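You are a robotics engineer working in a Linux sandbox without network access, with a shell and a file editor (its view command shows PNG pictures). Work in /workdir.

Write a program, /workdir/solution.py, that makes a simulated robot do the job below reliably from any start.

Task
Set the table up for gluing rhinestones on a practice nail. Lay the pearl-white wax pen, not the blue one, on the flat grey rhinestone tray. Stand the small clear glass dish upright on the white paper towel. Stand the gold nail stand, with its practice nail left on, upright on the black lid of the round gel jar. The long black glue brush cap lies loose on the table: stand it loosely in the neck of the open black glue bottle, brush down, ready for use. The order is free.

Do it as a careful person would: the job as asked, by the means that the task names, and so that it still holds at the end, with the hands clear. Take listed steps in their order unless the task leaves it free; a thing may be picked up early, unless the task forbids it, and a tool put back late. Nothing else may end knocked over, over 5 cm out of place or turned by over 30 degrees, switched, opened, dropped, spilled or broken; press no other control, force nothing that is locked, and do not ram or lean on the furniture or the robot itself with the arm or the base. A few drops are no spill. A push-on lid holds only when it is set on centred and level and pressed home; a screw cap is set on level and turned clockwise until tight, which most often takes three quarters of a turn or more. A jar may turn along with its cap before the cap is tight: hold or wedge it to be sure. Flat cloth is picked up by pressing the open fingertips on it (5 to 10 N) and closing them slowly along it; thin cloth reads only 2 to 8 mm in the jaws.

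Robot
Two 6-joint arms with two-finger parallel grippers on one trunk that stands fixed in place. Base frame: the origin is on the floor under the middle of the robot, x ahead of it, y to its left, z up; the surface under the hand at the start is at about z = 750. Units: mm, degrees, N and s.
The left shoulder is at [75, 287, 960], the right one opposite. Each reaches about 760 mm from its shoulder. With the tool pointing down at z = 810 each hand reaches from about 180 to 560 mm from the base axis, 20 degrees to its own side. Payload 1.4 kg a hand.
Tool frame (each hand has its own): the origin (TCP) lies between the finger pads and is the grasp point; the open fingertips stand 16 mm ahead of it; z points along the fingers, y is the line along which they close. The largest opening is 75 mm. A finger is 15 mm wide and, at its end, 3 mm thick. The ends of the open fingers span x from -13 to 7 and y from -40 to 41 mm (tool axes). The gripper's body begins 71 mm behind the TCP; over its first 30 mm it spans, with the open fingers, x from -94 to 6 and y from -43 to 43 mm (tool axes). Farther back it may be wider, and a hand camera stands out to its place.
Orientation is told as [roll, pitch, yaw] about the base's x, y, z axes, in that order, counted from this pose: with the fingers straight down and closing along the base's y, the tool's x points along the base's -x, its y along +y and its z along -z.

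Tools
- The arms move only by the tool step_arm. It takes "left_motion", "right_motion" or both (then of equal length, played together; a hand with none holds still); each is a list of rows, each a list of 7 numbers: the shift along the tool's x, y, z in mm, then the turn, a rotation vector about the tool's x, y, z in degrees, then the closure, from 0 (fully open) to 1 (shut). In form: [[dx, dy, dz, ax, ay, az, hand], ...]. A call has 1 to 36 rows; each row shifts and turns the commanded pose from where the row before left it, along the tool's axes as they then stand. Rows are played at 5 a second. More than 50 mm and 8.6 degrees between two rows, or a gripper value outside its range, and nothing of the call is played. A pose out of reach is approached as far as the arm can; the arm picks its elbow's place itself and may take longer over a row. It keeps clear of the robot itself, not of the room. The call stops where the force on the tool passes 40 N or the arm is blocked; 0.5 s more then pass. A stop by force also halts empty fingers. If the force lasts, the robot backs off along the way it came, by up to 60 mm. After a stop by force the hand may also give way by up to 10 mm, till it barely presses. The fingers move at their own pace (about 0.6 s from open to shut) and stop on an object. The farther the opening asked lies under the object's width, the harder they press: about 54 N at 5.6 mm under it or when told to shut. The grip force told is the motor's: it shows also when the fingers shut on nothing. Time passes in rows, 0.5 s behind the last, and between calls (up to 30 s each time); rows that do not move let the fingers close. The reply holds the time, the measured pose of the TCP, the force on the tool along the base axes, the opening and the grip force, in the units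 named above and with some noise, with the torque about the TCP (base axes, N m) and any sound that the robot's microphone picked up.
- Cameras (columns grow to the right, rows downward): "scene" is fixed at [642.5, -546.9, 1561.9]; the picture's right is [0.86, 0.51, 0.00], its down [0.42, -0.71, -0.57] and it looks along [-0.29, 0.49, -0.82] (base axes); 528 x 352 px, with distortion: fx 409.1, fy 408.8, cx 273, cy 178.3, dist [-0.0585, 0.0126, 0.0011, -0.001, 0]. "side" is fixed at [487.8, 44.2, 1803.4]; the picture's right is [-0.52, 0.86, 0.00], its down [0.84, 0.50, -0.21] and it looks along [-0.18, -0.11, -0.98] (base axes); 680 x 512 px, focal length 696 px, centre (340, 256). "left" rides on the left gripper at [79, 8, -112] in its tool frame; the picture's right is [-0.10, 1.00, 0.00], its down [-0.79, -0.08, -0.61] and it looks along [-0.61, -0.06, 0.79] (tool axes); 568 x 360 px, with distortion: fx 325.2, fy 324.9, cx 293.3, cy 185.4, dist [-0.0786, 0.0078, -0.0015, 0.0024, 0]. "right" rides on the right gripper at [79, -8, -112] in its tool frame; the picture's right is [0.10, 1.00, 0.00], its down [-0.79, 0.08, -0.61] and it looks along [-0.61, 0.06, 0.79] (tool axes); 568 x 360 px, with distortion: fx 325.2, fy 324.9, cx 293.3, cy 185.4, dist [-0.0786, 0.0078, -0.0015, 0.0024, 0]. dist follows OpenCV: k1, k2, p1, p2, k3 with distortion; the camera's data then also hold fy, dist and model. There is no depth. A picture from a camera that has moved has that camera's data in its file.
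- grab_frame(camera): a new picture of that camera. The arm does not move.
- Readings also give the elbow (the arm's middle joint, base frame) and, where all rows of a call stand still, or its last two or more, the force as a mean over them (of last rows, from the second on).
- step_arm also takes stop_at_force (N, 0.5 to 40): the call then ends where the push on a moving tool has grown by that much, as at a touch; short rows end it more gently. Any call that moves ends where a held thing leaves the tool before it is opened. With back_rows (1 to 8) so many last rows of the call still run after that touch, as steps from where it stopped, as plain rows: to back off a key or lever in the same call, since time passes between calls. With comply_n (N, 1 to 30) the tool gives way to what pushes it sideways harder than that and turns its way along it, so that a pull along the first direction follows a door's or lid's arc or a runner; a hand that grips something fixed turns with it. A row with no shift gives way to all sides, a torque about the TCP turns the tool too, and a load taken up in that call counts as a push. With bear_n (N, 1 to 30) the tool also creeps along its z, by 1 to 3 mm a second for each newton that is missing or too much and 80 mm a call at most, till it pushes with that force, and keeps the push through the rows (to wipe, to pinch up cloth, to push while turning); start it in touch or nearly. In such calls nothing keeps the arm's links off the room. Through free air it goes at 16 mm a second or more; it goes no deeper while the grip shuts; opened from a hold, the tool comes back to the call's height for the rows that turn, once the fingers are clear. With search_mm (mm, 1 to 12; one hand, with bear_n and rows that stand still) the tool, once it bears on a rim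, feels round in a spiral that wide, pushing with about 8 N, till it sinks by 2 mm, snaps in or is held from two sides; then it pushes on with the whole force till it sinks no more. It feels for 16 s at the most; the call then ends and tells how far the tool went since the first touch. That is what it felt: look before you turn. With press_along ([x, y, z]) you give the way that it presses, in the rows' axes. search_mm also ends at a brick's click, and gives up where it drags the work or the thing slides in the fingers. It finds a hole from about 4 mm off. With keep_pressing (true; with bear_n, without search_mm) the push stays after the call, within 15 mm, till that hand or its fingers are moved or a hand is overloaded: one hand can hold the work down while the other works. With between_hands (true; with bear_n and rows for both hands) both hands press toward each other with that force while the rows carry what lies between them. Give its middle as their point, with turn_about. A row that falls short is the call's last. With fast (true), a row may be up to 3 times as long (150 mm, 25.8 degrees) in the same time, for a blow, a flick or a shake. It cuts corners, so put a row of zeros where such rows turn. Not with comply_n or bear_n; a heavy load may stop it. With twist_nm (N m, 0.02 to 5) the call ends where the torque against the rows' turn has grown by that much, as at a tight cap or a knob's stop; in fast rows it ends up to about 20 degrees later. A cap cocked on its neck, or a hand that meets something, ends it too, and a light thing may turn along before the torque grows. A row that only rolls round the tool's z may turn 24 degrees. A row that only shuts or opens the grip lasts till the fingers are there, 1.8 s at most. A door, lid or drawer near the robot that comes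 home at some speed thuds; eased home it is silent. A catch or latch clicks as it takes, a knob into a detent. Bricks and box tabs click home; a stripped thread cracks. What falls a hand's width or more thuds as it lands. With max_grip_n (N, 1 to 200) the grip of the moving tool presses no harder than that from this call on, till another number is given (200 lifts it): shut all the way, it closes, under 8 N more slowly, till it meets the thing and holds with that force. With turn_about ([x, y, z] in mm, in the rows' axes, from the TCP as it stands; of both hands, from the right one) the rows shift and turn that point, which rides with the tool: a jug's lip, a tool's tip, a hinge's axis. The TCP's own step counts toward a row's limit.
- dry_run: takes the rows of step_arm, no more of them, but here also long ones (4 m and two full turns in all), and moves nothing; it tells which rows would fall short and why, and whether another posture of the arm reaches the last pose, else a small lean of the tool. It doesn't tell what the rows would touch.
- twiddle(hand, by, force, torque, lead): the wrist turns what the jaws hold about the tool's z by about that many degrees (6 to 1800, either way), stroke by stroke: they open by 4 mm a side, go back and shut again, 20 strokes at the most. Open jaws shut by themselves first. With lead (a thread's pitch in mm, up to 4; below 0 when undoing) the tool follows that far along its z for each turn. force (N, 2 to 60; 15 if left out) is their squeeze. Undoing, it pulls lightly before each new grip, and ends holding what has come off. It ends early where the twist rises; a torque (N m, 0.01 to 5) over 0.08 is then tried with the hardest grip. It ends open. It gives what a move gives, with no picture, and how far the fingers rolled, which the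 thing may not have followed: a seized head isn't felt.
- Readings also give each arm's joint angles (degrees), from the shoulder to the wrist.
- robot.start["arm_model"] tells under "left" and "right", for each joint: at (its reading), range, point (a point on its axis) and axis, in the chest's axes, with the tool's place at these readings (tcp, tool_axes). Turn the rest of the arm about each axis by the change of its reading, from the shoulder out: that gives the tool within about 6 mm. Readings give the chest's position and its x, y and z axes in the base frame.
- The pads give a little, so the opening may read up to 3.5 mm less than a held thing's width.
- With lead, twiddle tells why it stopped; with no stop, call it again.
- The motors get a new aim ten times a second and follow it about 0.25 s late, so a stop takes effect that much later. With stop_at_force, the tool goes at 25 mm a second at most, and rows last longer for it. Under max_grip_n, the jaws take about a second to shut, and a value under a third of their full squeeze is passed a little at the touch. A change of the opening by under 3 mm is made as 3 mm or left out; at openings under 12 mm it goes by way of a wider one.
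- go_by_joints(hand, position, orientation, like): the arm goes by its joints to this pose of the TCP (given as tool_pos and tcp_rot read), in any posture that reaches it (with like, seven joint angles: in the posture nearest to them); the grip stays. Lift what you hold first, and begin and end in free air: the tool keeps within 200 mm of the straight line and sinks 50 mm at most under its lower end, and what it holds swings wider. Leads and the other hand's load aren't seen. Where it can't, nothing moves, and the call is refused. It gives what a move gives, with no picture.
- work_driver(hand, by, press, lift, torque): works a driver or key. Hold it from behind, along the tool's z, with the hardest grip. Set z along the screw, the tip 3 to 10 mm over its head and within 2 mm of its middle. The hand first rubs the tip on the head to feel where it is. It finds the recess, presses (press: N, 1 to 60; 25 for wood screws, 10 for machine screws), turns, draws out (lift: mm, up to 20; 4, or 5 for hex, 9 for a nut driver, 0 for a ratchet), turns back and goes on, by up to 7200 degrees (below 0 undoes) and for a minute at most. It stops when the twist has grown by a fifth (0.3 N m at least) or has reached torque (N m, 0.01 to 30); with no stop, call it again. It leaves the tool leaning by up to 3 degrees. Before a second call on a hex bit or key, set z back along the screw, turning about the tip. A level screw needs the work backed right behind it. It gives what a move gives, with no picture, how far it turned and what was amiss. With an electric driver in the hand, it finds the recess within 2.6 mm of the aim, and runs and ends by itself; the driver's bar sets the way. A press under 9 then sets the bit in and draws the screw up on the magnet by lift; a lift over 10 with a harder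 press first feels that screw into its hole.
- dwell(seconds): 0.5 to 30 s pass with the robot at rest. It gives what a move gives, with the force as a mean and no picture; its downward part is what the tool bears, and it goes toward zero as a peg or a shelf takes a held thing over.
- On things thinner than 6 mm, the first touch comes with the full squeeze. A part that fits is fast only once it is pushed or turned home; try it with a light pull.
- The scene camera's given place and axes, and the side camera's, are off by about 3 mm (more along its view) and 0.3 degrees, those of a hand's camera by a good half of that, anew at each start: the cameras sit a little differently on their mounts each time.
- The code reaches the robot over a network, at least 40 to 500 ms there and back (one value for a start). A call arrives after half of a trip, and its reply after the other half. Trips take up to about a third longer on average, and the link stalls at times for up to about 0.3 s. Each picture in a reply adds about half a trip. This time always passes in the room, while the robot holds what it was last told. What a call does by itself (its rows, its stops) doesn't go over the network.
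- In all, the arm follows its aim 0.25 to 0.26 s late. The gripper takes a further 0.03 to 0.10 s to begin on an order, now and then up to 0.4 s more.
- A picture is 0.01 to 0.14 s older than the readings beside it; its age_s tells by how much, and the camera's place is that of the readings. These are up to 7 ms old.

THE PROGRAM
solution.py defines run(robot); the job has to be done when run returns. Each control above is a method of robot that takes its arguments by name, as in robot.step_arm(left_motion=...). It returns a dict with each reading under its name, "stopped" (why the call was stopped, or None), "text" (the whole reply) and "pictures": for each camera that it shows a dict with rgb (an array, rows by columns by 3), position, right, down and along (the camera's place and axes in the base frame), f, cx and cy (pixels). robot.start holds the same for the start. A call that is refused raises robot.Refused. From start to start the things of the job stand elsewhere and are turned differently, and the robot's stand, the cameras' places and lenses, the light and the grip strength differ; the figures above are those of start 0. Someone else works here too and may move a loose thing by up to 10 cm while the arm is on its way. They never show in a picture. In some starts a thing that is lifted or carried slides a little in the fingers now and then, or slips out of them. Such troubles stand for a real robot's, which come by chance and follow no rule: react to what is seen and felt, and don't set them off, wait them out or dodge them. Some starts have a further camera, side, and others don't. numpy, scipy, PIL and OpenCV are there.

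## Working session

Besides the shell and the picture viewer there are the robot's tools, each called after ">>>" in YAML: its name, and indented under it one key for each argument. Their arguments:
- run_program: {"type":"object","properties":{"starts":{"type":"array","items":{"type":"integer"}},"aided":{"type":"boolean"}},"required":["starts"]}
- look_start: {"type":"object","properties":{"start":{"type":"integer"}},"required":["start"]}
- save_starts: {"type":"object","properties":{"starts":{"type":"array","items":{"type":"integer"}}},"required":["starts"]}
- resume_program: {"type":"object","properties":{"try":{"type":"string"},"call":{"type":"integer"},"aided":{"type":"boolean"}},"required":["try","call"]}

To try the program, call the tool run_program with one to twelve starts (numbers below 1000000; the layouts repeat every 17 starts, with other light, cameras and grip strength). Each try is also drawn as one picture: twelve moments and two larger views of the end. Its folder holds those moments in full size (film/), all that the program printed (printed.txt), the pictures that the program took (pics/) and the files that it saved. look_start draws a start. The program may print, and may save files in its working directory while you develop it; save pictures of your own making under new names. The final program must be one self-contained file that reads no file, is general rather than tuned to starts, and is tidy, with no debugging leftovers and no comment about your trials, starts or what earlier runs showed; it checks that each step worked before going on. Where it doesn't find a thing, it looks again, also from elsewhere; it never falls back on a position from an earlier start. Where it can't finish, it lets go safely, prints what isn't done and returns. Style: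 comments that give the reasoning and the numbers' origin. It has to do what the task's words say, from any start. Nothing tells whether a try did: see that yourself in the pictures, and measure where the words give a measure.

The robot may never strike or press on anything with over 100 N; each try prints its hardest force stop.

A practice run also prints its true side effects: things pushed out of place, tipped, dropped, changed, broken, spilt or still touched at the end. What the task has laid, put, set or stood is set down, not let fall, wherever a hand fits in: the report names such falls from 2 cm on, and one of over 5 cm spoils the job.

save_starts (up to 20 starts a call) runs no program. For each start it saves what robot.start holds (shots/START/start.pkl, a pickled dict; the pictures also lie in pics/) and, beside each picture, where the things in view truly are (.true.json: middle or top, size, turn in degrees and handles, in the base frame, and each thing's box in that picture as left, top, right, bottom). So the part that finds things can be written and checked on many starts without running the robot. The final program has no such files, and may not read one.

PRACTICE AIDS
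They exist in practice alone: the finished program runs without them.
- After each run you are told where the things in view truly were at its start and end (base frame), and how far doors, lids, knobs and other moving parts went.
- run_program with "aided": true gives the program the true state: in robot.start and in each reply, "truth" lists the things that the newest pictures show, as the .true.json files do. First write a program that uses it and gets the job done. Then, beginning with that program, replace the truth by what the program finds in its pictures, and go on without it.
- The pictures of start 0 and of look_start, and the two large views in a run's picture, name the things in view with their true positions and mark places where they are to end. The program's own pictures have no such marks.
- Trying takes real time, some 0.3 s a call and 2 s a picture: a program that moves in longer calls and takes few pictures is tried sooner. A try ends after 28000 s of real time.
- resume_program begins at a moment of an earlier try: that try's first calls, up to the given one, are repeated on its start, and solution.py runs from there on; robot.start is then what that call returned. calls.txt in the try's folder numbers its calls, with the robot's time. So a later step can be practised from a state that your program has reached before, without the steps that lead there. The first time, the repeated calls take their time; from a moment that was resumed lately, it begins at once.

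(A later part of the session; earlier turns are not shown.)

```bash
cd /workdir && cat src/b_things.py
```

```text
# ---------------------------------------------------------------------------------------------
# Colours. They are judged against the wood nearby, which takes out the light and the camera's cast.
# ---------------------------------------------------------------------------------------------

def tones(view):
    """Log brightness, blueness and greenness of each pixel, less those of the wood around it."""
    r, g, b = cv2.split(np.log(cv2.GaussianBlur(view.rgb.astype(np.float32), (0, 0), 0.6) + 6))
    wood = cv2.erode(view.wood().astype(np.float32), np.ones((5, 5)))
    tone = np.dstack([g, b - r, g - (r + b) / 2, np.ones_like(g)])
    around = cv2.resize(tone * wood[..., None], None, fx=1 / 8, fy=1 / 8, interpolation=cv2.INTER_AREA)
    around = cv2.GaussianBlur(around, (0, 0), 4) + 0.01 * around.mean((0, 1)) + 1e-9
    return cv2.split(tone[..., :3] - cv2.resize(around[..., :3] / around[..., 3:], g.shape[::-1]))


def likeness(view, colour):
    """How much each pixel is of that colour, 0 to 1; NaN where the hand is in the way.

    Each limit lies half way between the wood (0, 0, 0) and the thing as measured in pictures:
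    white (0.5, 0.45, 0), grey (0.2, 0.5, -0.05), black (-1.3, 0.4, -0.05), the glossy lid
    (-0.5, 0.55, -0.05), gold (0.3, -0.2, 0.15). The pink cushion has a greenness under -0.15.
    """
    if not view.cache:
        bright, blue, green = tones(view)

        def over(value, limit, softness):
            return 0.5 + 0.5 * np.tanh((value - limit) / softness)

        neutral = over(blue, 0.18, 0.1) * over(green, -0.13, 0.04)
        ridge = cv2.morphologyEx(bright + blue / 2, cv2.MORPH_TOPHAT, np.ones((11, 11)))
        images = {"pale": neutral * over(bright, -0.3, 0.15),
                  "white": neutral * over(bright - blue, -0.2, 0.2),
                  "grey": neutral * over(bright, -0.4, 0.15) * over(blue - bright, 0.1, 0.15),
                  "streak": over(ridge, 0.12, 0.07) * over(blue, 0.08, 0.08),
                  "black": over(-bright, 0.6, 0.25),
                  "dark": np.maximum(over(-bright, 0.7, 0.2), over(blue, 0.25, 0.1) * over(-bright, 0.15, 0.15)),
                  "gold": over(green, 0.06, 0.04),
                  "wood": over(-abs(blue), -0.17, 0.05) * over(-abs(green), -0.05, 0.02) * over(bright, -0.8, 0.2)}
        view.cache = {name: np.where(view.clear, image, np.nan).astype(np.float16) for name, image in images.items()}
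    return view.cache[colour].astype(np.float32)


# ---------------------------------------------------------------------------------------------
# The things of the job: convex pieces, each with its colour (None: too changeable to be of use).
# ---------------------------------------------------------------------------------------------

def lathe(colour, *profile, lying=False):
    """A round body through (place along the axis, radius) pairs; the axis is z, or x if it lies."""
    around = np.linspace(0, 2 * np.pi, 24, endpoint=False)
    rings = [np.c_[r * np.cos(around), r * np.sin(around), np.full(24, s)] for s, r in profile]
    return [(colour, np.roll(np.r_[a, b], int(lying), 1)) for a, b in zip(rings, rings[1:])]


def slab(colour, length, width, height):
    return [(colour, box((-0.5, 0.5), (-0.5, 0.5), (0, 1)) * [length, width, height])]


def stencil(pieces, project, shape, colour):
    """A mask of where pieces of that colour (or all of them) show; later pieces cover earlier ones."""
    mask = np.zeros(shape, np.uint8)
    for own, points in pieces:
        hull = cv2.convexHull(np.clip(project(points) * 16, -1e6, 1e6).astype(np.int32))
        cv2.fillConvexPoly(mask, hull, int(colour in (own, "all")), shift=4)
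    return mask


class Thing:
    """A thing's shape and its pose as last seen."""

    def __init__(self, name, pieces, heights, period=None, rest=0.0):
        self.name, self.pieces, self.pose = name, pieces, None
        self.heights = heights      # of the cross-sections by which it is searched for
        self.period = period        # the turn on the table after which it looks the same; None if round
        self.rest = rest            # height of its origin over what it rests on
        self.points = np.concatenate([points for _, points in pieces])
        self.skin = skin([points for _, points in pieces], 3.0)
        self.colours = sorted({colour for colour, _ in pieces if colour})

    @property
    def place(self):
        return self.pose[:3, 3]

    def resting(self, x, y, yaw):
        return pose([x, y, TABLE + self.rest], turn([0, 0, yaw]))

    def candidates(self, views, near=None, count=3):
        """The likeliest poses on the table, each with the share of bare wood around it.

        The thing's cross-sections are slid over the views' fused top view at their heights.
        """
        pitch, size = 2.0, 101
        layers = []
        for height in self.heights:
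            cut = [(c, p) for c, p in self.pieces if p[:, 2].min() <= height - self.rest <= p[:, 2].max()]
            layers += [(cut, c, fuse(views, c, pitch, TABLE + height)) for c in {c for c, _ in cut if c}]
        wood = np.minimum(3 * fuse(views, "wood", pitch, TABLE), 1)     # few views see behind a thing
        best, best_yaw, best_free = np.full((3, *wood.shape), -9.0)
        for yaw in np.arange(0, self.period or 1, 4):
            def drawn(pieces, colour="all", margin=0):
                axes = turn([0, 0, yaw])[[1, 0]].T / pitch
                mask = stencil(pieces, lambda p: p @ axes + size // 2, (size, size), colour)
                return cv2.dilate(mask, np.ones((2 * margin + 1,) * 2)).astype(np.float32)

            score, ring = 0, drawn(self.pieces, margin=5) - drawn(self.pieces, margin=1)
            free = cv2.filter2D(wood, -1, ring / ring.sum(), borderType=cv2.BORDER_CONSTANT)
            free = cv2.dilate(free, np.ones((21, 21)))      # so that the table's edge doesn't push the peak
            for cut, colour, top in layers:
                inside, ring = drawn(cut, colour), drawn(cut, colour, 4) * (1 - drawn(cut, margin=1))
                score += cv2.filter2D(top, -1, inside / inside.sum() - ring / ring.sum()) * free ** 2
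            better = score > best
            best[better], best_yaw[better], best_free[better] = score[better], yaw, free[better]
        places = AREA[0] + pitch * np.dstack(np.indices(best.shape))
        likely = plausible(places, near)
        best *= likely
        found = []
        for _ in range(count):
            cell = np.unravel_index(best.argmax(), best.shape)
            found.append((self.resting(*places[cell], best_yaw[cell]), best_free[cell] * likely[cell]))
            best[np.linalg.norm(places - places[cell], axis=2) < max(25, np.ptp(self.points[:, 0]) / 2)] = -9
        return found

    def shown(self, view, at):
        """The share of the thing that the view shows."""
        seen = sample(view.clear.astype(np.float32), view.project(apply(at, self.points)))
        return np.nan_to_num(seen).mean()

    def fit(self, views, start, freedom=None):
        """The pose near start at which its outline best covers its colours, and how well it does.

        freedom holds the allowed nudges as rows; if left out, the thing slides on a level surface.
        """
        if freedom is None:
            freedom = np.eye(6)[[0, 1, 5] if self.period else [0, 1]]
        fine, windows = 3, []       # masks are drawn three times as fine as the picture
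        for view in views:
            outline = view.project(apply(start, self.points))
            scale = view.lens[0, 0] / np.linalg.norm(start[:3, 3] - view.eye)       # pixels a mm
            low = np.maximum(outline.min(0) - 12 * scale, 0)
            high = np.minimum(outline.max(0) + 12 * scale, view.clear.shape[::-1])
            if (high - low).min() > 4:
                grid = np.dstack(np.meshgrid(*(np.arange(a, b, 1 / fine) for a, b in zip(low, high))))
                windows += [(view, low, scale, colour, sample(likeness(view, colour), grid)) for colour in self.colours]
        votes = [np.nan_to_num(image - 0.5) for *_, image in windows]

        def masks(at, only=None):
            for view, low, _, colour, image in windows:
                yield stencil(self.pieces, lambda p: (view.project(apply(at, p)) - low) * fine, image.shape, only or colour)

        def cost(x):
            at = nudged(start, x @ freedom)
            return 20 * x @ x - sum(cv2.mean(v, m)[0] * cv2.countNonZero(m) for v, m in zip(votes, masks(at)))

        x = np.zeros(len(freedom))
        for stride in (2.5, 0.7):
            simplex = x + stride * np.eye(len(x) + 1, len(x), -1)
            x = minimize(cost, x, method="Nelder-Mead", options={"initial_simplex": simplex, "xatol": 0.08, "fatol": np.inf}).x
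        best = nudged(start, x @ freedom)
        # The quality is how much more of the colour there is on the thing than in a 4 mm band round it.
        on, off = {colour: [] for colour in self.colours}, {colour: [] for colour in self.colours}
        for (_, _, scale, colour, image), mask, body in zip(windows, masks(best), masks(best, "all")):
            band = cv2.distanceTransform(1 - mask, cv2.DIST_L2, 3) < 4 * scale * fine
            on[colour].append(image[(mask > 0) & np.isfinite(image)])
            off[colour].append(image[band & (body == 0) & np.isfinite(image)])

        def share(values):
            values = np.concatenate(values + [[]])
            return values.sum() / (len(values) + 20 * fine ** 2)

        contrasts = [max(share(on[colour]) - share(off[colour]), 0) for colour in self.colours]
        return best, np.prod(contrasts) ** (1 / len(contrasts))

    def search(self, views, near=None):
        """The best of the candidates, each fitted in the nearest views that show it, and its quality."""
        results = []
        for start, free in self.candidates(views, near):
            ranked = sorted(views, key=lambda v: np.linalg.norm(v.eye - start[:3, 3]) / (self.shown(v, start) + 0.01) ** 2)
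            found, quality = self.fit(ranked[:4], start)
            results.append((found, quality * free))
        return sorted(results, key=lambda result: -result[1])


def plausible(places, near):
    """A weight for finding a thing there: within 100 mm of where it was, or else in front of the robot."""
    middle, reach = ([380, 0], 420) if near is None else (near[:2], 125)
    return np.minimum(1, reach / (np.linalg.norm(places - middle, axis=-1) + 1)) ** 2


def fuse(views, colour, pitch, height):
    """The views' mean likeness to the colour on a level plane, near views counting most."""
    total, weight = 0, 0.05
    for view in views:
        flat = view.flatten(likeness(view, colour), pitch, height, np.nan)
        x, y = (AREA[0, k] + pitch * np.arange(flat.shape[k]) - view.eye[k] for k in (0, 1))
        near = np.isfinite(flat) * 300 ** 2 / (np.add.outer(x * x, y * y) + (view.eye[2] - height) ** 2)
        total, weight = total + np.nan_to_num(flat) * near, weight + near
    return (total / weight).astype(np.float32)


def make_things():
    """Sizes are measured from close pictures; origins lie under the middle, or on the axis if it lies."""
    return [
        Thing("pen", lathe(None, (-72, 1), (-46, 5), (54, 5), lying=True) + lathe("white", (-42, 3.6), (42, 3.6), lying=True)
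              + lathe("white", (54, 4.6), (72, 1), lying=True), [5], 360, 5.0),
        Thing("tray", slab("grey", 89, 61, 8), [5], 180),
        Thing("dish", lathe(None, (0, 18.5), (28, 20.8)) + lathe("streak", (27, 20.8), (28, 20.8))
              + lathe("pale", (27, 17.3), (28, 17.3)), [27.5]),
        Thing("towel", slab("white", 120, 110, 1), [1], 180),
        Thing("stand", lathe(None, (0, 16), (2.5, 16)) + lathe("gold", (2.5, 16), (6, 6)) + lathe(None, (6, 4.5), (32, 4.5))
              + lathe(None, (32, 9), (36, 9)), [4]),
        Thing("jar", lathe(None, (0, 26), (8, 30), (24, 30), (32, 25)) + lathe("dark", (32, 25.5), (45, 25.5)), [40]),
        Thing("cap", lathe("black", (47.5, 6.8), (46, 7.3), (0, 7.4), (-5.5, 9), lying=True)
              + lathe("pale", (-5.5, 1.3), (-37, 1.3), (-47.5, 2.0), lying=True), [8.5], 360, 8.5),
        Thing("bottle", lathe("black", (0, 13), (7, 13.5), (19, 9.8), (39, 11), (45, 7), (48, 5.3), (57, 5.3)), [4, 25, 42]),
    ]
```

```bash
cd /workdir && cat src/c_arm.py
```

```text
# ---------------------------------------------------------------------------------------------
# Moving one arm. Goals are true poses; the commands are the readings that go with them.
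# ---------------------------------------------------------------------------------------------

class Setback(Exception):
    """A step didn't go as planned; the message tells what was seen or felt."""


def camera_pose(picture):
    axes = np.transpose([picture["right"], picture["down"], picture["along"]])
    return pose(picture["position"], Rotation.from_matrix(axes).as_matrix())


class Arm:
    WIDEST = 75.0                                       # largest opening of the gripper
    TRUNK = skin([RAIL] + HOUSING, 7.0)
    FINGER = skin(FINGER, 4.0)

    def __init__(self, robot, side):
        self.robot, self.side, self.outward = robot, side, 1 if side == "left" else -1
        self.chain = Chain(robot.start, side)
        self.q, self.opening, self.drift = self.chain.home, self.WIDEST, np.zeros(6)
        self.load = self.hold = None        # the thing in the hand, and its pose in the tool's frame
        self.take(robot.start)
        self.command = self.chain.read(self.q)
        self.mount = np.linalg.inv(self.command) @ camera_pose(robot.start["pictures"][side])

    def take(self, reply):
        rot = Rotation.from_euler("xyz", reply[self.side + "_tcp_rot"], degrees=True).as_matrix() @ DOWN
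        near = np.array(reply[self.side + "_joint angles"])[JOINTS]
        self.q = self.chain.solve(pose(reply[self.side + "_tool_pos"], rot), near, self.chain.read, False)[0]
        self.width = reply[self.side + "_width"]

    def true(self, q):
        return nudged(self.chain.true(q), self.drift)

    @property
    def here(self):
        return self.true(self.q)

    def fingers(self, opening):
        return np.concatenate([(self.FINGER + [0, opening / 2, 0]) * [1, side, 1] for side in (-1, 1)])

    def view(self, picture=None):
        picture = picture or self.robot.grab_frame(camera=self.side)["pictures"][self.side]
        read = camera_pose(picture) @ np.linalg.inv(self.mount)
        self.q = self.chain.solve(read, self.q, self.chain.read, False)[0]
        return View(picture, self.side, self.q, self.width, self.mount, self.chain.true(self.q))

    def stance(self, m):
        """A pose as position, heading, tilt and roll, the heading within half a turn of the arm's."""
        heading, tilt, roll = angles_of(m[:3, :3])
        azimuth = bearing(m[:3, 3] - self.chain.points[0])
        return np.r_[m[:3, 3], azimuth + wrap(heading - azimuth), tilt, roll]

    def guess(self, goal):
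        """Joint angles near enough to the goal for the solver to start from."""
        azimuth = bearing(goal[:3, 3] - self.chain.points[0])
        twist = wrap(angles_of(goal[:3, :3])[0] - azimuth)
        return np.array([self.outward * -azimuth, 20, 95, 50, 90, self.outward * twist])

    def reaches(self, goal):
        """The stops act on the true angles and the robot's own check on the read ones: try both."""
        return all(self.chain.solve(goal, self.guess(goal), forward)[1] < 0.5
                   for forward in (self.chain.read, self.chain.true))

    def way(self, start, goal, step):
        """Evenly spaced poses from start (left out) to goal, a step or a fifth of it in degrees apart."""
        a, b = self.stance(start), self.stance(goal)
        count = int(max(np.linalg.norm((b - a)[:3]) / step, np.abs(b - a)[3:].sum() / (step / 5))) + 1
        return [pose(s[:3], attitude(*s[3:])) for s in np.linspace(a, b, count + 1)[1:]]

    def play(self, commands, rest=2, **options):
        """Send commanded poses as rows, then rest for so many rows."""
        rows, last = [], self.command
        for m in commands + [commands[-1] if commands else last] * rest:
            step = np.linalg.inv(last) @ m
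            rows.append([*map(float, np.r_[step[:3, 3], turn_of(step[:3, :3])]), 1 - self.opening / self.WIDEST])
            last = m
        self.command = last
        for first in range(0, len(rows), 36):
            reply = self.robot.step_arm(**{self.side + "_motion": rows[first:first + 36]}, **options)
            self.take(reply)
            if reply["stopped"] or "out of reach" in reply["text"]:
                self.command = self.chain.read(self.q)
                raise Setback(f"the {self.side} arm was stopped: {reply['stopped'] or 'out of reach'}")

    def move(self, *goals, step=30.0, rest=2):
        """Go through the goals in straight lines, or as near to them as the arm reaches."""
        commands, last, q = [], self.command, self.q
        for goal in goals:
            end = self.chain.read(self.chain.solve(goal, self.guess(goal), self.true)[0])
            for m in self.way(last, end, step):
                q = self.chain.solve(m, q, self.chain.read)[0]
                commands.append(self.chain.read(q))
            last = end
        self.play(commands, rest)

    def shift(self, delta, point=(0, 0, 0), step=2.5):
        """Nudge the command, so that it keeps the lead that it has over the arm; turns are about point."""
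        pivot = pose(point, np.eye(3))
        q = self.chain.solve(nudged(self.here @ pivot, np.array(delta, float)) @ np.linalg.inv(pivot), self.q, self.true)[0]
        delta = gap(self.chain.read(q), self.chain.read(self.q))
        shares = np.linspace(0, 1, int(np.linalg.norm(delta[:3]) / step) + 2)[1:]
        self.play([nudged(self.command, share * delta) for share in shares])

    def steer(self, goal, tolerance=1.0, point=(0, 0, 0)):
        """Correct the command until a point of the tool rests where it would at goal.

        Friction holds the arm up to 1 mm to the side of its command and 5 mm above or below it,
        and each start of a motion scatters by 0.4 mm: so the corrections are damped and repeated.
        """
        pivot = pose(point, np.eye(3))
        for _ in range(14):
            miss = gap(goal @ pivot, self.here @ pivot)
            if np.linalg.norm(miss[:2]) < tolerance and abs(miss[2]) < 1.5:
                return True
            self.shift(miss * [0.7, 0.7, 0.8, 0.4, 0.4, 0.4], point)
        return False

    def land(self, goal):
        """Lower the hand, or its load, onto a surface that it meets at goal; tell how much higher it did.

        The joints give about 2 mm for each newton, and the force reading is too rough for a touch:
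        so aim 5 mm into the surface and then take back what the arm didn't follow.
        """
        self.move(raised(goal, 5), step=6)
        self.steer(raised(goal, 5))
        self.shift(np.r_[0, 0, goal[2, 3] - 5 - self.here[2, 3], 0, 0, 0])
        height = self.here[2, 3] - goal[2, 3]
        self.shift(np.r_[0, 0, max(height + 4, 0), 0, 0, 0])
        return height

    def grip(self, opening, **options):
        self.opening = opening
        self.play([], 3, **options)


# ---------------------------------------------------------------------------------------------
# Keeping clear of what stands on the table.
# ---------------------------------------------------------------------------------------------

def clutter(views, things):
    """Points that fill whatever else stands on the table: the space that no view sees wood through."""
    pitch, masks = 4.0, []
    for view in views:
        known = view.clear
        for thing in things:
            outline = stencil(thing.pieces, lambda p: view.project(apply(thing.pose, p)), known.shape, "all")
            known = known & (cv2.dilate(outline, np.ones((9, 9))) == 0)
        masks.append(np.where(known, view.wood() & (likeness(view, "wood") > 0.5), np.nan).astype(np.float32))
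    levels, standing, top = np.arange(2, 90, 6), True, 0
    for height in levels:
        flat = np.array([view.flatten(mask, pitch, TABLE + height, np.nan) for view, mask in zip(views, masks)])
        wood, seen = (flat > 0.9).sum(0), np.isfinite(flat).sum(0)
        if height == levels[0]:
            table = np.cumsum((wood > 2).mean(1, keepdims=True) > 0.3, 0) > 4      # from its near edge on
        solid = (wood <= seen / 8) & (seen > 1) & table
        standing &= solid       # higher up, what stands on nothing is only space that no view saw
        top = np.where(standing | (solid & (height < 30)), height, top)
    # The polish bottles' copper caps pass for wood, so all that is 32 mm high may be as tall as they are.
    top[cv2.dilate(np.uint8(top >= 32), np.ones((2, 2))) > 0] = levels[-1]
    cells = np.argwhere(top[..., None] >= levels)
    return np.c_[AREA[0] + pitch * cells[:, :2], TABLE + levels[cells[:, 2]]]


class Room:
    """Tells how far a hand stays from the obstacles."""

    AMPLE = 30.0    # more room than this makes no difference

    def __init__(self, points):
        self.tree, self.top = cKDTree(points), points[:, 2].max()

    def distance(self, points):
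        points = points[points[:, 2] < self.top + self.AMPLE]
        return self.tree.query(points, distance_upper_bound=self.AMPLE)[0].min(initial=self.AMPLE)

    def clearance(self, tool, tips):
        """The room round the hand; tips are the points of its fingers and its load, which may touch the table."""
        trunk = apply(tool, Arm.TRUNK)
        return min(self.distance(np.r_[trunk, apply(tool, tips)]), trunk[:, 2].min() - TABLE)
```

```bash
cd /workdir && cat src/d_job.py && cat dev/harness.py && cat dev/e4.py
```

```text
# ---------------------------------------------------------------------------------------------
# The job.
# ---------------------------------------------------------------------------------------------

# Viewpoints for the left hand (x, y, z, heading, tilt, roll); the right hand's are their mirror
# images. They overlap widely and differ in every angle, which is what shows the arm's errors.
PARKED = (250, 330, 950, 10, 0, 0)
SURVEY = [PARKED, (235, 130, 940, 0, 0, 0), (340, 70, 920, -25, 3, 8), (440, 120, 915, -5, 14, 0),
          (420, 200, 900, -85, 5, -10), (370, 330, 930, -35, 0, 0), (450, 300, 920, 20, 10, -8),
          (370, 220, 920, 65, 0, 5), (330, 420, 920, 45, 5, 0)]

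# For each thing that is carried: its width, the opening to come at it with, and the height of the
# fingertips over its underside. Only the dish is tall enough to be held without touching the table.
GRIPS = {"pen": (10, 30, 0), "dish": (42, 66, 10), "stand": (32, 52, 0), "cap": (15, 34, 0)}
SQUEEZE = 20.0      # N: ample for things of a few grams, and it makes the jaws close slowly
TIP = np.array([[-3, 0, 16.5], [6, 0, 16.5]])


def pinch(point, heading, tilt):
    """The tool pose with the middle of the finger pads over point and the fingertips level with it."""
    rot = attitude(heading, tilt)
    return pose(point - np.r_[(rot @ [1.5, 0, 14])[:2], (TIP @ rot[2]).min()], rot)


def crowding(clearance):
    """The cost of coming this near to something: none with ample room, and steep under 10 mm."""
    return 40 / (clearance + 0.5) - 40 / (Room.AMPLE + 0.5)


class Job:
    def __init__(self, robot):
        self.robot = robot
        self.arms = [Arm(robot, side) for side in ("left", "right")]
        self.table = TableMap({arm.side: arm.chain for arm in self.arms})
        self.things = {thing.name: thing for thing in make_things()}
        self.clutter = None

    # ----- looking -----

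    @staticmethod
    def viewpoint(arm, stance):
        x, y, z, heading, tilt, roll = np.multiply(stance, [1, arm.outward, 1, arm.outward, 1, arm.outward])
        return pose([x, y, z], attitude(heading, tilt, roll))

    def survey(self):
        """Calibrate both arms against the table's grain and picture all of the work area."""
        for arm in self.arms:
            # A short first step keeps the two pictures alike however far the wrist is off.
            self.table.add(arm.view(self.robot.start["pictures"][arm.side]))
            arm.move(nudged(arm.here, np.array([-20, 45 * arm.outward, -35, 0, 0, 0])), rest=4)
            self.table.add(arm.view())
            arm.move(self.viewpoint(arm, PARKED), step=40)
        for arm in self.arms:
            for stance in SURVEY:
                arm.move(self.viewpoint(arm, stance), step=40, rest=4)
                self.table.add(arm.view())
            arm.move(self.viewpoint(arm, PARKED), step=40)
        self.table.finish()
        self.take_stock(self.table.views)

    def take_stock(self, views):
        for thing in self.things.values():
            thing.pose, quality = thing.search(views)[0]
            note(thing.name, thing.place, quality)
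        self.clutter = clutter(views, self.things.values())

    def look(self, arm):
        """A new picture, located on the table; the arm's true pose follows from it."""
        arm.play([], 2)
        view = arm.view()
        view.located = self.table.locate(view)
        if view.located:
            arm.drift = gap(view.tool, arm.chain.true(view.q))
        view.pose = arm.here @ arm.mount
        snap(view)
        return view

    def confirm(self, view, thing):
        """Refine a thing's pose in a close picture, and make sure that it is still there."""
        found, quality = thing.fit([view], thing.pose)
        note("confirm", thing.name, view.located, gap(found, thing.pose), quality)
        if quality < 0.15 or np.linalg.norm(found[:3, 3] - thing.place) > 8:
            raise Setback(f"the {thing.name} is no longer where it was")
        thing.pose = found

    # ----- moving -----

    def room(self, *left_out):
        things = [thing for thing in self.things.values() if thing not in left_out]
        return Room(np.concatenate([self.clutter] + [apply(thing.pose, thing.skin) for thing in things]))

    def go(self, arm, goal, aside=()):
        """Go to goal over what lies between. A load stays as low as it can, so that a slip is harmless."""
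        room, tips = self.room(arm.load, *aside), arm.fingers(arm.width)
        if arm.load:
            tips = np.r_[tips, apply(arm.hold, arm.load.skin)]
        margin, step = (10, 10) if arm.load else (22, 25)
        way = [arm.here] + arm.way(arm.here, goal, 15)
        # At either end the hand may be nearer than the margin to something that it stands beside.
        ends = [room.clearance(m, tips) - 1 for m in (way[0], way[-1])]
        heights = []
        for m in way:
            near = [np.linalg.norm(gap(m, end) * [1, 1, 0, 3, 3, 3]) for end in (way[0], way[-1])]
            needed = min(margin, *(max(end, 2) + 0.3 * distance for end, distance in zip(ends, near)))
            m = raised(m, max(0, TABLE + 12 - apply(m, tips)[:, 2].min()))
            while room.clearance(m, tips) < needed:
                m = raised(m, 6)
            heights.append(m[2, 3])
        heights = np.maximum.reduce([np.r_[heights[1:], 0], heights, np.r_[0, heights[:-1]]])
        heights = np.minimum(np.maximum.accumulate(heights), np.maximum.accumulate(heights[::-1])[::-1])
        way = [raised(m, height - m[2, 3]) for m, height in zip(way, heights)]
        arm.move(way[0], step=step, rest=1)
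        arm.move(*way[1:], step=step, rest=1)
        arm.move(goal, step=step)

    def park(self, arm):
        self.go(arm, self.viewpoint(arm, PARKED))
        arm.grip(Arm.WIDEST)

    # ----- picking up and setting down -----

    @staticmethod
    def best(arm, room, tips, options, ceiling=np.inf):
        """Of (cost, tool pose, ...) options, the cheapest one in reach, the crowding there counted in."""
        chosen = (ceiling, None)
        for cost, tool, *rest in sorted(options, key=lambda option: option[0]):
            if cost >= chosen[0]:
                break
            cost += crowding(min(room.clearance(m, tips) for m in (tool, backed(tool, 30))))
            if cost < chosen[0] and all(arm.reaches(m) for m in (tool, raised(tool, 45), backed(tool, 75))):
                chosen = (cost, tool, *rest)
        return chosen

    @staticmethod
    def stances(arm, point, headings, tilt, preferred=None):
        """Options for pinching at point; a heading that twists the wrist less costs less."""
        azimuth = bearing(point - arm.chain.points[0])
        twists = wrap(np.array(headings, float) - azimuth)
        return [((twist / 90) ** 2 + (0 if preferred is None else (wrap(azimuth + twist - preferred, 180) / 20) ** 2),
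                 pinch(point, azimuth + twist, tilt)) for twist in twists if abs(twist) < 112]

    def plan(self, thing, support, height):
        """The arm, the grasp and the place pose for carrying a thing onto the middle of a support."""
        _, opening, lift = GRIPS[thing.name]
        start, end = thing.place + (lift - thing.rest) * UP, support.place + (height + lift) * UP
        around, lengthwise = np.arange(0, 360, 15), thing.period is not None
        rooms, plans = (self.room(thing), self.room(thing, support)), []
        for arm in self.arms:
            for tilt in (0, 8, 16, 24, 32):
                # The hand tilts alike at both ends, which keeps the thing level.
                headings = bearing(thing.pose[:3, 0]) + np.array([0, 180]) if lengthwise else around
                along = bearing(support.pose[:3, 0]) if lengthwise else None
                grasp = self.best(arm, rooms[0], arm.fingers(opening), self.stances(arm, start, headings, tilt), 12)
                if grasp[1] is not None:
                    place = self.best(arm, rooms[1], arm.fingers(opening), self.stances(arm, end, around + (along or 0), tilt, along), 40)
                    if place[1] is not None:
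                        plans.append((grasp[0] + place[0] + tilt / 12, arm, grasp[1], place[1]))
        if not plans:
            raise Setback(f"no hand can take the {thing.name} to the {support.name}")
        cost, *plan = min(plans, key=lambda plan: plan[0])
        note("plan", thing.name, cost, plan[0].side, angles_of(plan[1][:3, :3]), angles_of(plan[2][:3, :3]))
        return plan

    def pick(self, arm, thing, grasp):
        """Come down on a thing, looking at it twice on the way, and grip it."""
        width, opening, lift = GRIPS[thing.name]
        grasp = np.linalg.inv(thing.pose) @ grasp
        arm.grip(opening)
        self.go(arm, backed(thing.pose @ grasp, 75))
        self.confirm(self.look(arm), thing)
        arm.move(backed(thing.pose @ grasp, 28), step=10)
        self.confirm(self.look(arm), thing)
        if lift:
            arm.move(thing.pose @ grasp, step=6)
            arm.steer(thing.pose @ grasp)
        else:
            height = arm.land(thing.pose @ grasp)
            note("landed", height, gap(arm.here, thing.pose @ grasp))
            if height > 4.5:
                raise Setback(f"the fingers came down on something beside the {thing.name}")
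        self.confirm(self.look(arm), thing)
        arm.grip(0, max_grip_n=SQUEEZE)
        arm.play([], 4)
        note("width", arm.width)
        if not width - 5 < arm.width < width + 3:
            raise Setback(f"the jaws read {arm.width:.0f} mm on the {thing.name}")
        arm.load, arm.hold = thing, np.linalg.inv(arm.here) @ thing.pose
        arm.hold[1, 3] = 0      # the jaws have centred it

    def set_down(self, arm, goal):
        """Lower the load until it rests at goal, and let go of it."""
        thing = arm.load
        height = arm.land(goal @ np.linalg.inv(arm.hold))
        note("set down", height, gap(arm.here @ arm.hold, goal))
        thing.pose = pose(np.r_[(arm.here @ arm.hold)[:2, 3], goal[2, 3]], goal[:3, :3])
        for opening in (arm.width + 4, GRIPS[thing.name][1]):
            arm.grip(opening)
        arm.load = None

    def transfer(self, name, onto, height):
        thing, support = self.things[name], self.things[onto]
        arm, grasp, place = self.plan(thing, support, height)
        goal = np.linalg.inv(support.pose) @ place @ np.linalg.inv(grasp) @ thing.pose
        self.pick(arm, thing, grasp)
        self.go(arm, raised(support.pose @ goal @ np.linalg.inv(arm.hold), 16))
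        view = self.look(arm)
        view.hide(apply(arm.here @ arm.hold, thing.points), 4)
        self.confirm(view, support)
        self.set_down(arm, support.pose @ goal)
        self.look(arm)
        arm.move(backed(arm.here, 75), step=8)
        self.look(arm)
        self.park(arm)


# ===== development harness =====
import pickle, time, traceback
np.set_printoptions(precision=1, suppress=True, linewidth=190, sign=' ', floatmode='fixed')
LOG = []; SNAPS = []; NOTES = []
def note(*a):
    NOTES.append(f"[{len(LOG)}|{len(SNAPS)}] " + ' '.join(f"{x:.2f}" if isinstance(x, float) else str(x) for x in a))
def snap(view, **more):
    job = KEEP.get('job')
    SNAPS.append(dict({k: (v.copy() if k == 'clear' else v) for k, v in vars(view).items() if k != 'cache'}, call=len(LOG), truth=dict(KEEP['robot'].truth),
                      poses={n: t.pose for n, t in job.things.items()}, arms={a.side: (a.here, a.width, a.load and a.load.name, None if a.hold is None else a.hold.copy()) for a in job.arms}, **more))
KEEP = {}
class Proxy:
    def __init__(s, robot): s._r = robot; s.start = robot.start; s.Refused = robot.Refused; s.truth = {}; s.note(robot.start)
    def note(s, r):
        for t in r.get('truth') or []: s.truth[t['name']] = t
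    def __getattr__(s, name):
        def call(**kw):
            r = getattr(s._r, name)(**kw); LOG.append((name, kw, {k: v for k, v in r.items() if k != 'pictures'})); s.note(r)
            if r.get('stopped'): note('STOPPED', r['stopped'])
            return r
        return call
_Job = Job
class Job(_Job):
    def __init__(s, robot): KEEP['job'] = s; _Job.__init__(s, robot)
_run = globals().get('run')
def run(robot):
    robot = KEEP['robot'] = Proxy(robot); t = time.time(); keep = {}
    try: experiment(robot, keep)
    except Exception: traceback.print_exc(file=__import__('sys').stdout)
    finally:
        print('real', round(time.time() - t), 'cpu', round(time.process_time()), 'calls', len(LOG))
        open('notes.txt', 'w').write('\n'.join(NOTES) + '\n')
        job = KEEP['job']
        survey = [{k: v for k, v in vars(w).items() if k != 'cache'} for w in job.table.views]
        pickle.dump(dict(start=robot.start, log=LOG, truth=robot.truth, snaps=SNAPS, survey=survey, clutter=job.clutter,
                         errors={a.side: a.chain.error for a in job.arms}, **keep), open('log.pkl', 'wb'))
def experiment(robot, keep):
    job = Job(robot); job.survey()
    for a in (("pen", "tray", 8), ("dish", "towel", 1.5), ("stand", "jar", 45)):
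        job.transfer(*a)
    for arm in job.arms:
        for st in SURVEY[2:6]:
            arm.move(job.viewpoint(arm, st), step=40); job.look(arm)
        arm.move(job.viewpoint(arm, PARKED), step=40)
```

```bash
cd /workdir && cat dev/load.py dev/off.py dev/snaps.py dev/v6.py dev/t_plan.py dev/summ.py; ls runs; ls runs/010_start17; cat runs/010_start17/notes.txt; cat runs/010_start17/printed.txt
```

```text
import sys,pickle,glob,time,os
os.chdir('/workdir')
for f in sorted(glob.glob('src/[a-c]_*.py')): exec(compile(open(f).read(),f,'exec'))
sys.path.insert(0,'dev')
from mont import mont
np.set_printoptions(precision=2,suppress=True,linewidth=190,sign=' ',floatmode='fixed')
def toview(d):
    v=View.__new__(View); v.__dict__.update(d); v.cache={}; return v
def load(run):
    D=pickle.load(open(run+'/log.pkl','rb'))
    return [toview(d) for d in D['survey']],[(n,toview(d)) for n,d in D['close']],D['truth']
RUNS=sorted(glob.glob('runs/00[78]_start*'),key=lambda r:int(r.split('start')[1]))
def bgr(x): return np.ascontiguousarray(np.clip(x,0,255).astype('u1')[...,::-1])
NAMES=dict(pen='pearl wax pen',tray='rhinestone tray',dish='dappen dish',towel='paper towel',stand='gold nail stand',jar='gel jar lid',cap='glue brush cap',bottle='nail glue bottle')
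def overlay(v,t,at,size=130,zoom=2.5):
    c=v.project(at[:3,3]+[0,0,t.points[:,2].mean()]); lo=c-size/2
    im=cv2.warpAffine(v.rgb,np.array([[zoom,0,-lo[0]*zoom],[0,zoom,-lo[1]*zoom]]),(int(size*zoom),)*2,flags=cv2.INTER_CUBIC)[...,::-1].copy()
    for col in t.colours:
        m=stencil(t.pieces,lambda p:(v.project(apply(at,p))-lo)*zoom,im.shape[:2],col)
        cv2.drawContours(im,cv2.findContours(m,cv2.RETR_LIST,cv2.CHAIN_APPROX_NONE)[0],-1,(0,255,0),1)
    return im
# offline job from a stored survey
exec(open('/workdir/dev/load.py').read())
for f in sorted(glob.glob('src/d_*.py')): exec(compile(open(f).read(),f,'exec'))
POS=pickle.load(open('dev/poses.pkl','rb'))
def note(*a): print('   ',*[f"{x:.2f}" if isinstance(x,float) else x for x in a])
def snap(*a,**k): pass
class Fake:
    def __init__(s,start): s.start=start
def offline(run):
    D=pickle.load(open(run+'/log.pkl','rb')); job=Job(Fake(D['start']))
    for a in job.arms: a.chain.error=D['errors'][a.side]
    for n,t in job.things.items(): t.pose=POS[run][n][0]
    f=run+'/clutter.npy'
    if not os.path.exists(f): np.save(f,clutter([toview(d) for d in D['survey']],job.things.values()))
    job.clutter=np.load(f)
    return job
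# usage: snaps.py run cols scale i j k ... : pictures with model overlays
exec(open('/workdir/dev/load.py').read())
TH={t.name:t for t in make_things()}
def draw(d,models=True):
    v=toview(d); im=bgr(v.rgb)
    if models:
        P=dict(d['poses'])
        for side,(here,w,load,hold) in d['arms'].items():
            if load: P[load]=here@hold
        for n,t in TH.items():
            if P[n] is None or ((P[n][:3,3]-v.eye)@v.pose[:3,2])<20: continue
            for col in t.colours:
                m=stencil(t.pieces,lambda p:v.project(apply(P[n],p)),im.shape[:2],col)
                cv2.drawContours(im,cv2.findContours(m,cv2.RETR_LIST,cv2.CHAIN_APPROX_NONE)[0],-1,(0,255,0),1)
    return im
if __name__=='__main__':
    ims=[]
    for run in sys.argv[1].split(','):
        D=pickle.load(open(f'runs/{run}/log.pkl','rb'))
        for i in sys.argv[4:]:
            if int(i)<len(D['snaps']):
                im=draw(D['snaps'][int(i)],not os.environ.get('RAW')); cv2.putText(im,f"{run[-3:]} {i}",(4,14),0,0.5,(0,255,255)); ims.append(im)
    mont(ims,int(sys.argv[2]),'v/a.png',float(sys.argv[3]))
exec(open('/workdir/dev/load.py').read())
ims=[]
for run in sys.argv[1].split(','):
    D=pickle.load(open(f'runs/{run}/log.pkl','rb'))
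    for i in map(int,sys.argv[2:]):
        v=toview(D['snaps'][i]); im=cv2.resize(bgr(v.rgb)[90:230,220:400],None,fx=2.2,fy=2.2,interpolation=cv2.INTER_CUBIC)
        cv2.putText(im,f"{run[-3:]} {i}",(4,14),0,0.5,(0,255,255)); ims.append(im)
mont(ims,len(sys.argv)-2,'v/a.png')
exec(open('/workdir/dev/off.py').read())
for run in RUNS:
    job=offline(run); print(run[-2:],len(job.clutter)); t0=time.time()
    for n,s,h in (("pen", "tray", 8), ("dish", "towel", 1.5), ("stand", "jar", 45)):
        try: job.plan(job.things[n],job.things[s],h)
        except Setback as e: print(e)
    print('    time',round(time.time()-t0,1))
import json,glob,pickle,sys
names=['pearl wax pen','rhinestone tray','dappen dish','paper towel','gold nail stand','gel jar lid','glue brush cap','nail glue bottle','blue wax pen','liner brush','primer bottle']
allnames=set()
for s in map(int,sys.argv[1:]):
    T={}
    for f in glob.glob(f'shots/{s}/pics/*.true.json'):
        for t in json.load(open(f))['things']: T[t['name']]=t
    d=pickle.load(open(f'shots/{s}/start.pkl','rb'))
    print('==',s,list(d['pictures']),d['left_tool_pos'],d['right_tool_pos'],d['chest position'])
    for c,p in d['pictures'].items(): print('   cam',c,p['position'],p['along'],p['f'],p['rgb'].shape)
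    for n in names:
        if n in T:
            t=T[n]; print('  ',n,t['centre'],t.get('size'),t.get('yaw'),t.get('tilt'),t.get('foot_top_z'))
        else: print('  ',n,'---')
    print('   others',[n for n in T if n not in names])
002_start0
003_start6
004_start1
004_start11
004_start6
005_start6
006_start0
006_start11
007_start18
007_start19
007_start20
007_start21
007_start22
007_start23
007_start24
007_start25
007_start26
008_start17
008_start27
008_start28
008_start29
008_start30
008_start31
008_start32
008_start33
009_start18
009_start19
010_start17
010_start18
010_start22
010_start28
calls.txt
film
film.png
log.pkl
notes.txt
pics
printed.txt
solution.py
[44|0] pen [298.1 -69.2 755.0] 0.61
[44|0] tray [ 398.9   90.2  750.0] 0.77
[44|0] dish [ 351.7  316.6  750.0] 0.58
[44|0] towel [ 515.6  114.2  750.0] 0.81
[44|0] stand [ 448.3 -364.7  750.0] 0.75
[44|0] jar [ 494.5 -229.6  750.0] 0.51
[44|0] cap [415.6 -65.8 758.5] 0.51
[44|0] bottle [495.9 -55.7 750.0] 0.77
[44|0] plan pen 0.58 left [-68.5  -0.0   0.0] [-99.5  -0.0   0.0]
[50|1] confirm pen True [-0.1 -0.1  0.0  0.0  0.0 -0.0] 0.66
[53|2] confirm pen True [ 0.0  0.0  0.0  0.0  0.0 -0.2] 0.69
[59|2] landed 0.26 [ 0.2 -1.2  0.5 -0.4 -0.1  0.0]
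[61|3] confirm pen True [-1.1  2.0  0.0  0.0  0.0 -0.2] 0.73
[63|3] width 9.00
[68|4] confirm tray True [-0.6  0.1  0.0  0.0  0.0  0.1] 0.74
[72|4] set down -0.33 [ 0.1 -0.7 -0.1 -0.1 -0.5  0.0]
[84|6] plan dish 2.18 left [15.0 16.0 -0.0] [-15.0  16.0   0.0]
[90|7] confirm dish True [-0.0 -0.2  0.0  0.0  0.0  0.0] 0.63
[93|8] confirm dish True [ 0.1  0.0  0.0  0.0  0.0  0.0] 0.61
[98|9] confirm dish True [-0.0 -0.0  0.0  0.0  0.0  0.0] 0.70
[100|9] width 40.60
[106|10] confirm towel True [ 0.1  0.1  0.0  0.0  0.0  0.3] 0.87
[111|10] set down -0.52 [ 2.4 -1.5 -0.3 -0.1 -0.3 -0.1]
[122|12] plan stand 3.80 right [-15.0  16.0   0.0] [-15.0  16.0   0.0]
[128|13] confirm stand True [-0.2 -0.6  0.0  0.0  0.0  0.0] 0.84
[131|14] confirm stand True [-0.5  0.3  0.0  0.0  0.0  0.0] 0.82
[135|14] landed 0.68 [ 0.7 -0.4  1.2  0.2 -0.1 -0.3]
[137|15] confirm stand True [-0.4  0.5  0.0  0.0  0.0  0.0] 0.84
[139|15] width 30.70
[144|16] confirm jar True [ 0.7  0.0  0.0  0.0  0.0  0.0] 0.79
[152|16] set down 0.10 [ 2.5  0.4  0.4  0.0 -0.5 -0.2]
real 464 cpu 86 calls 189
```

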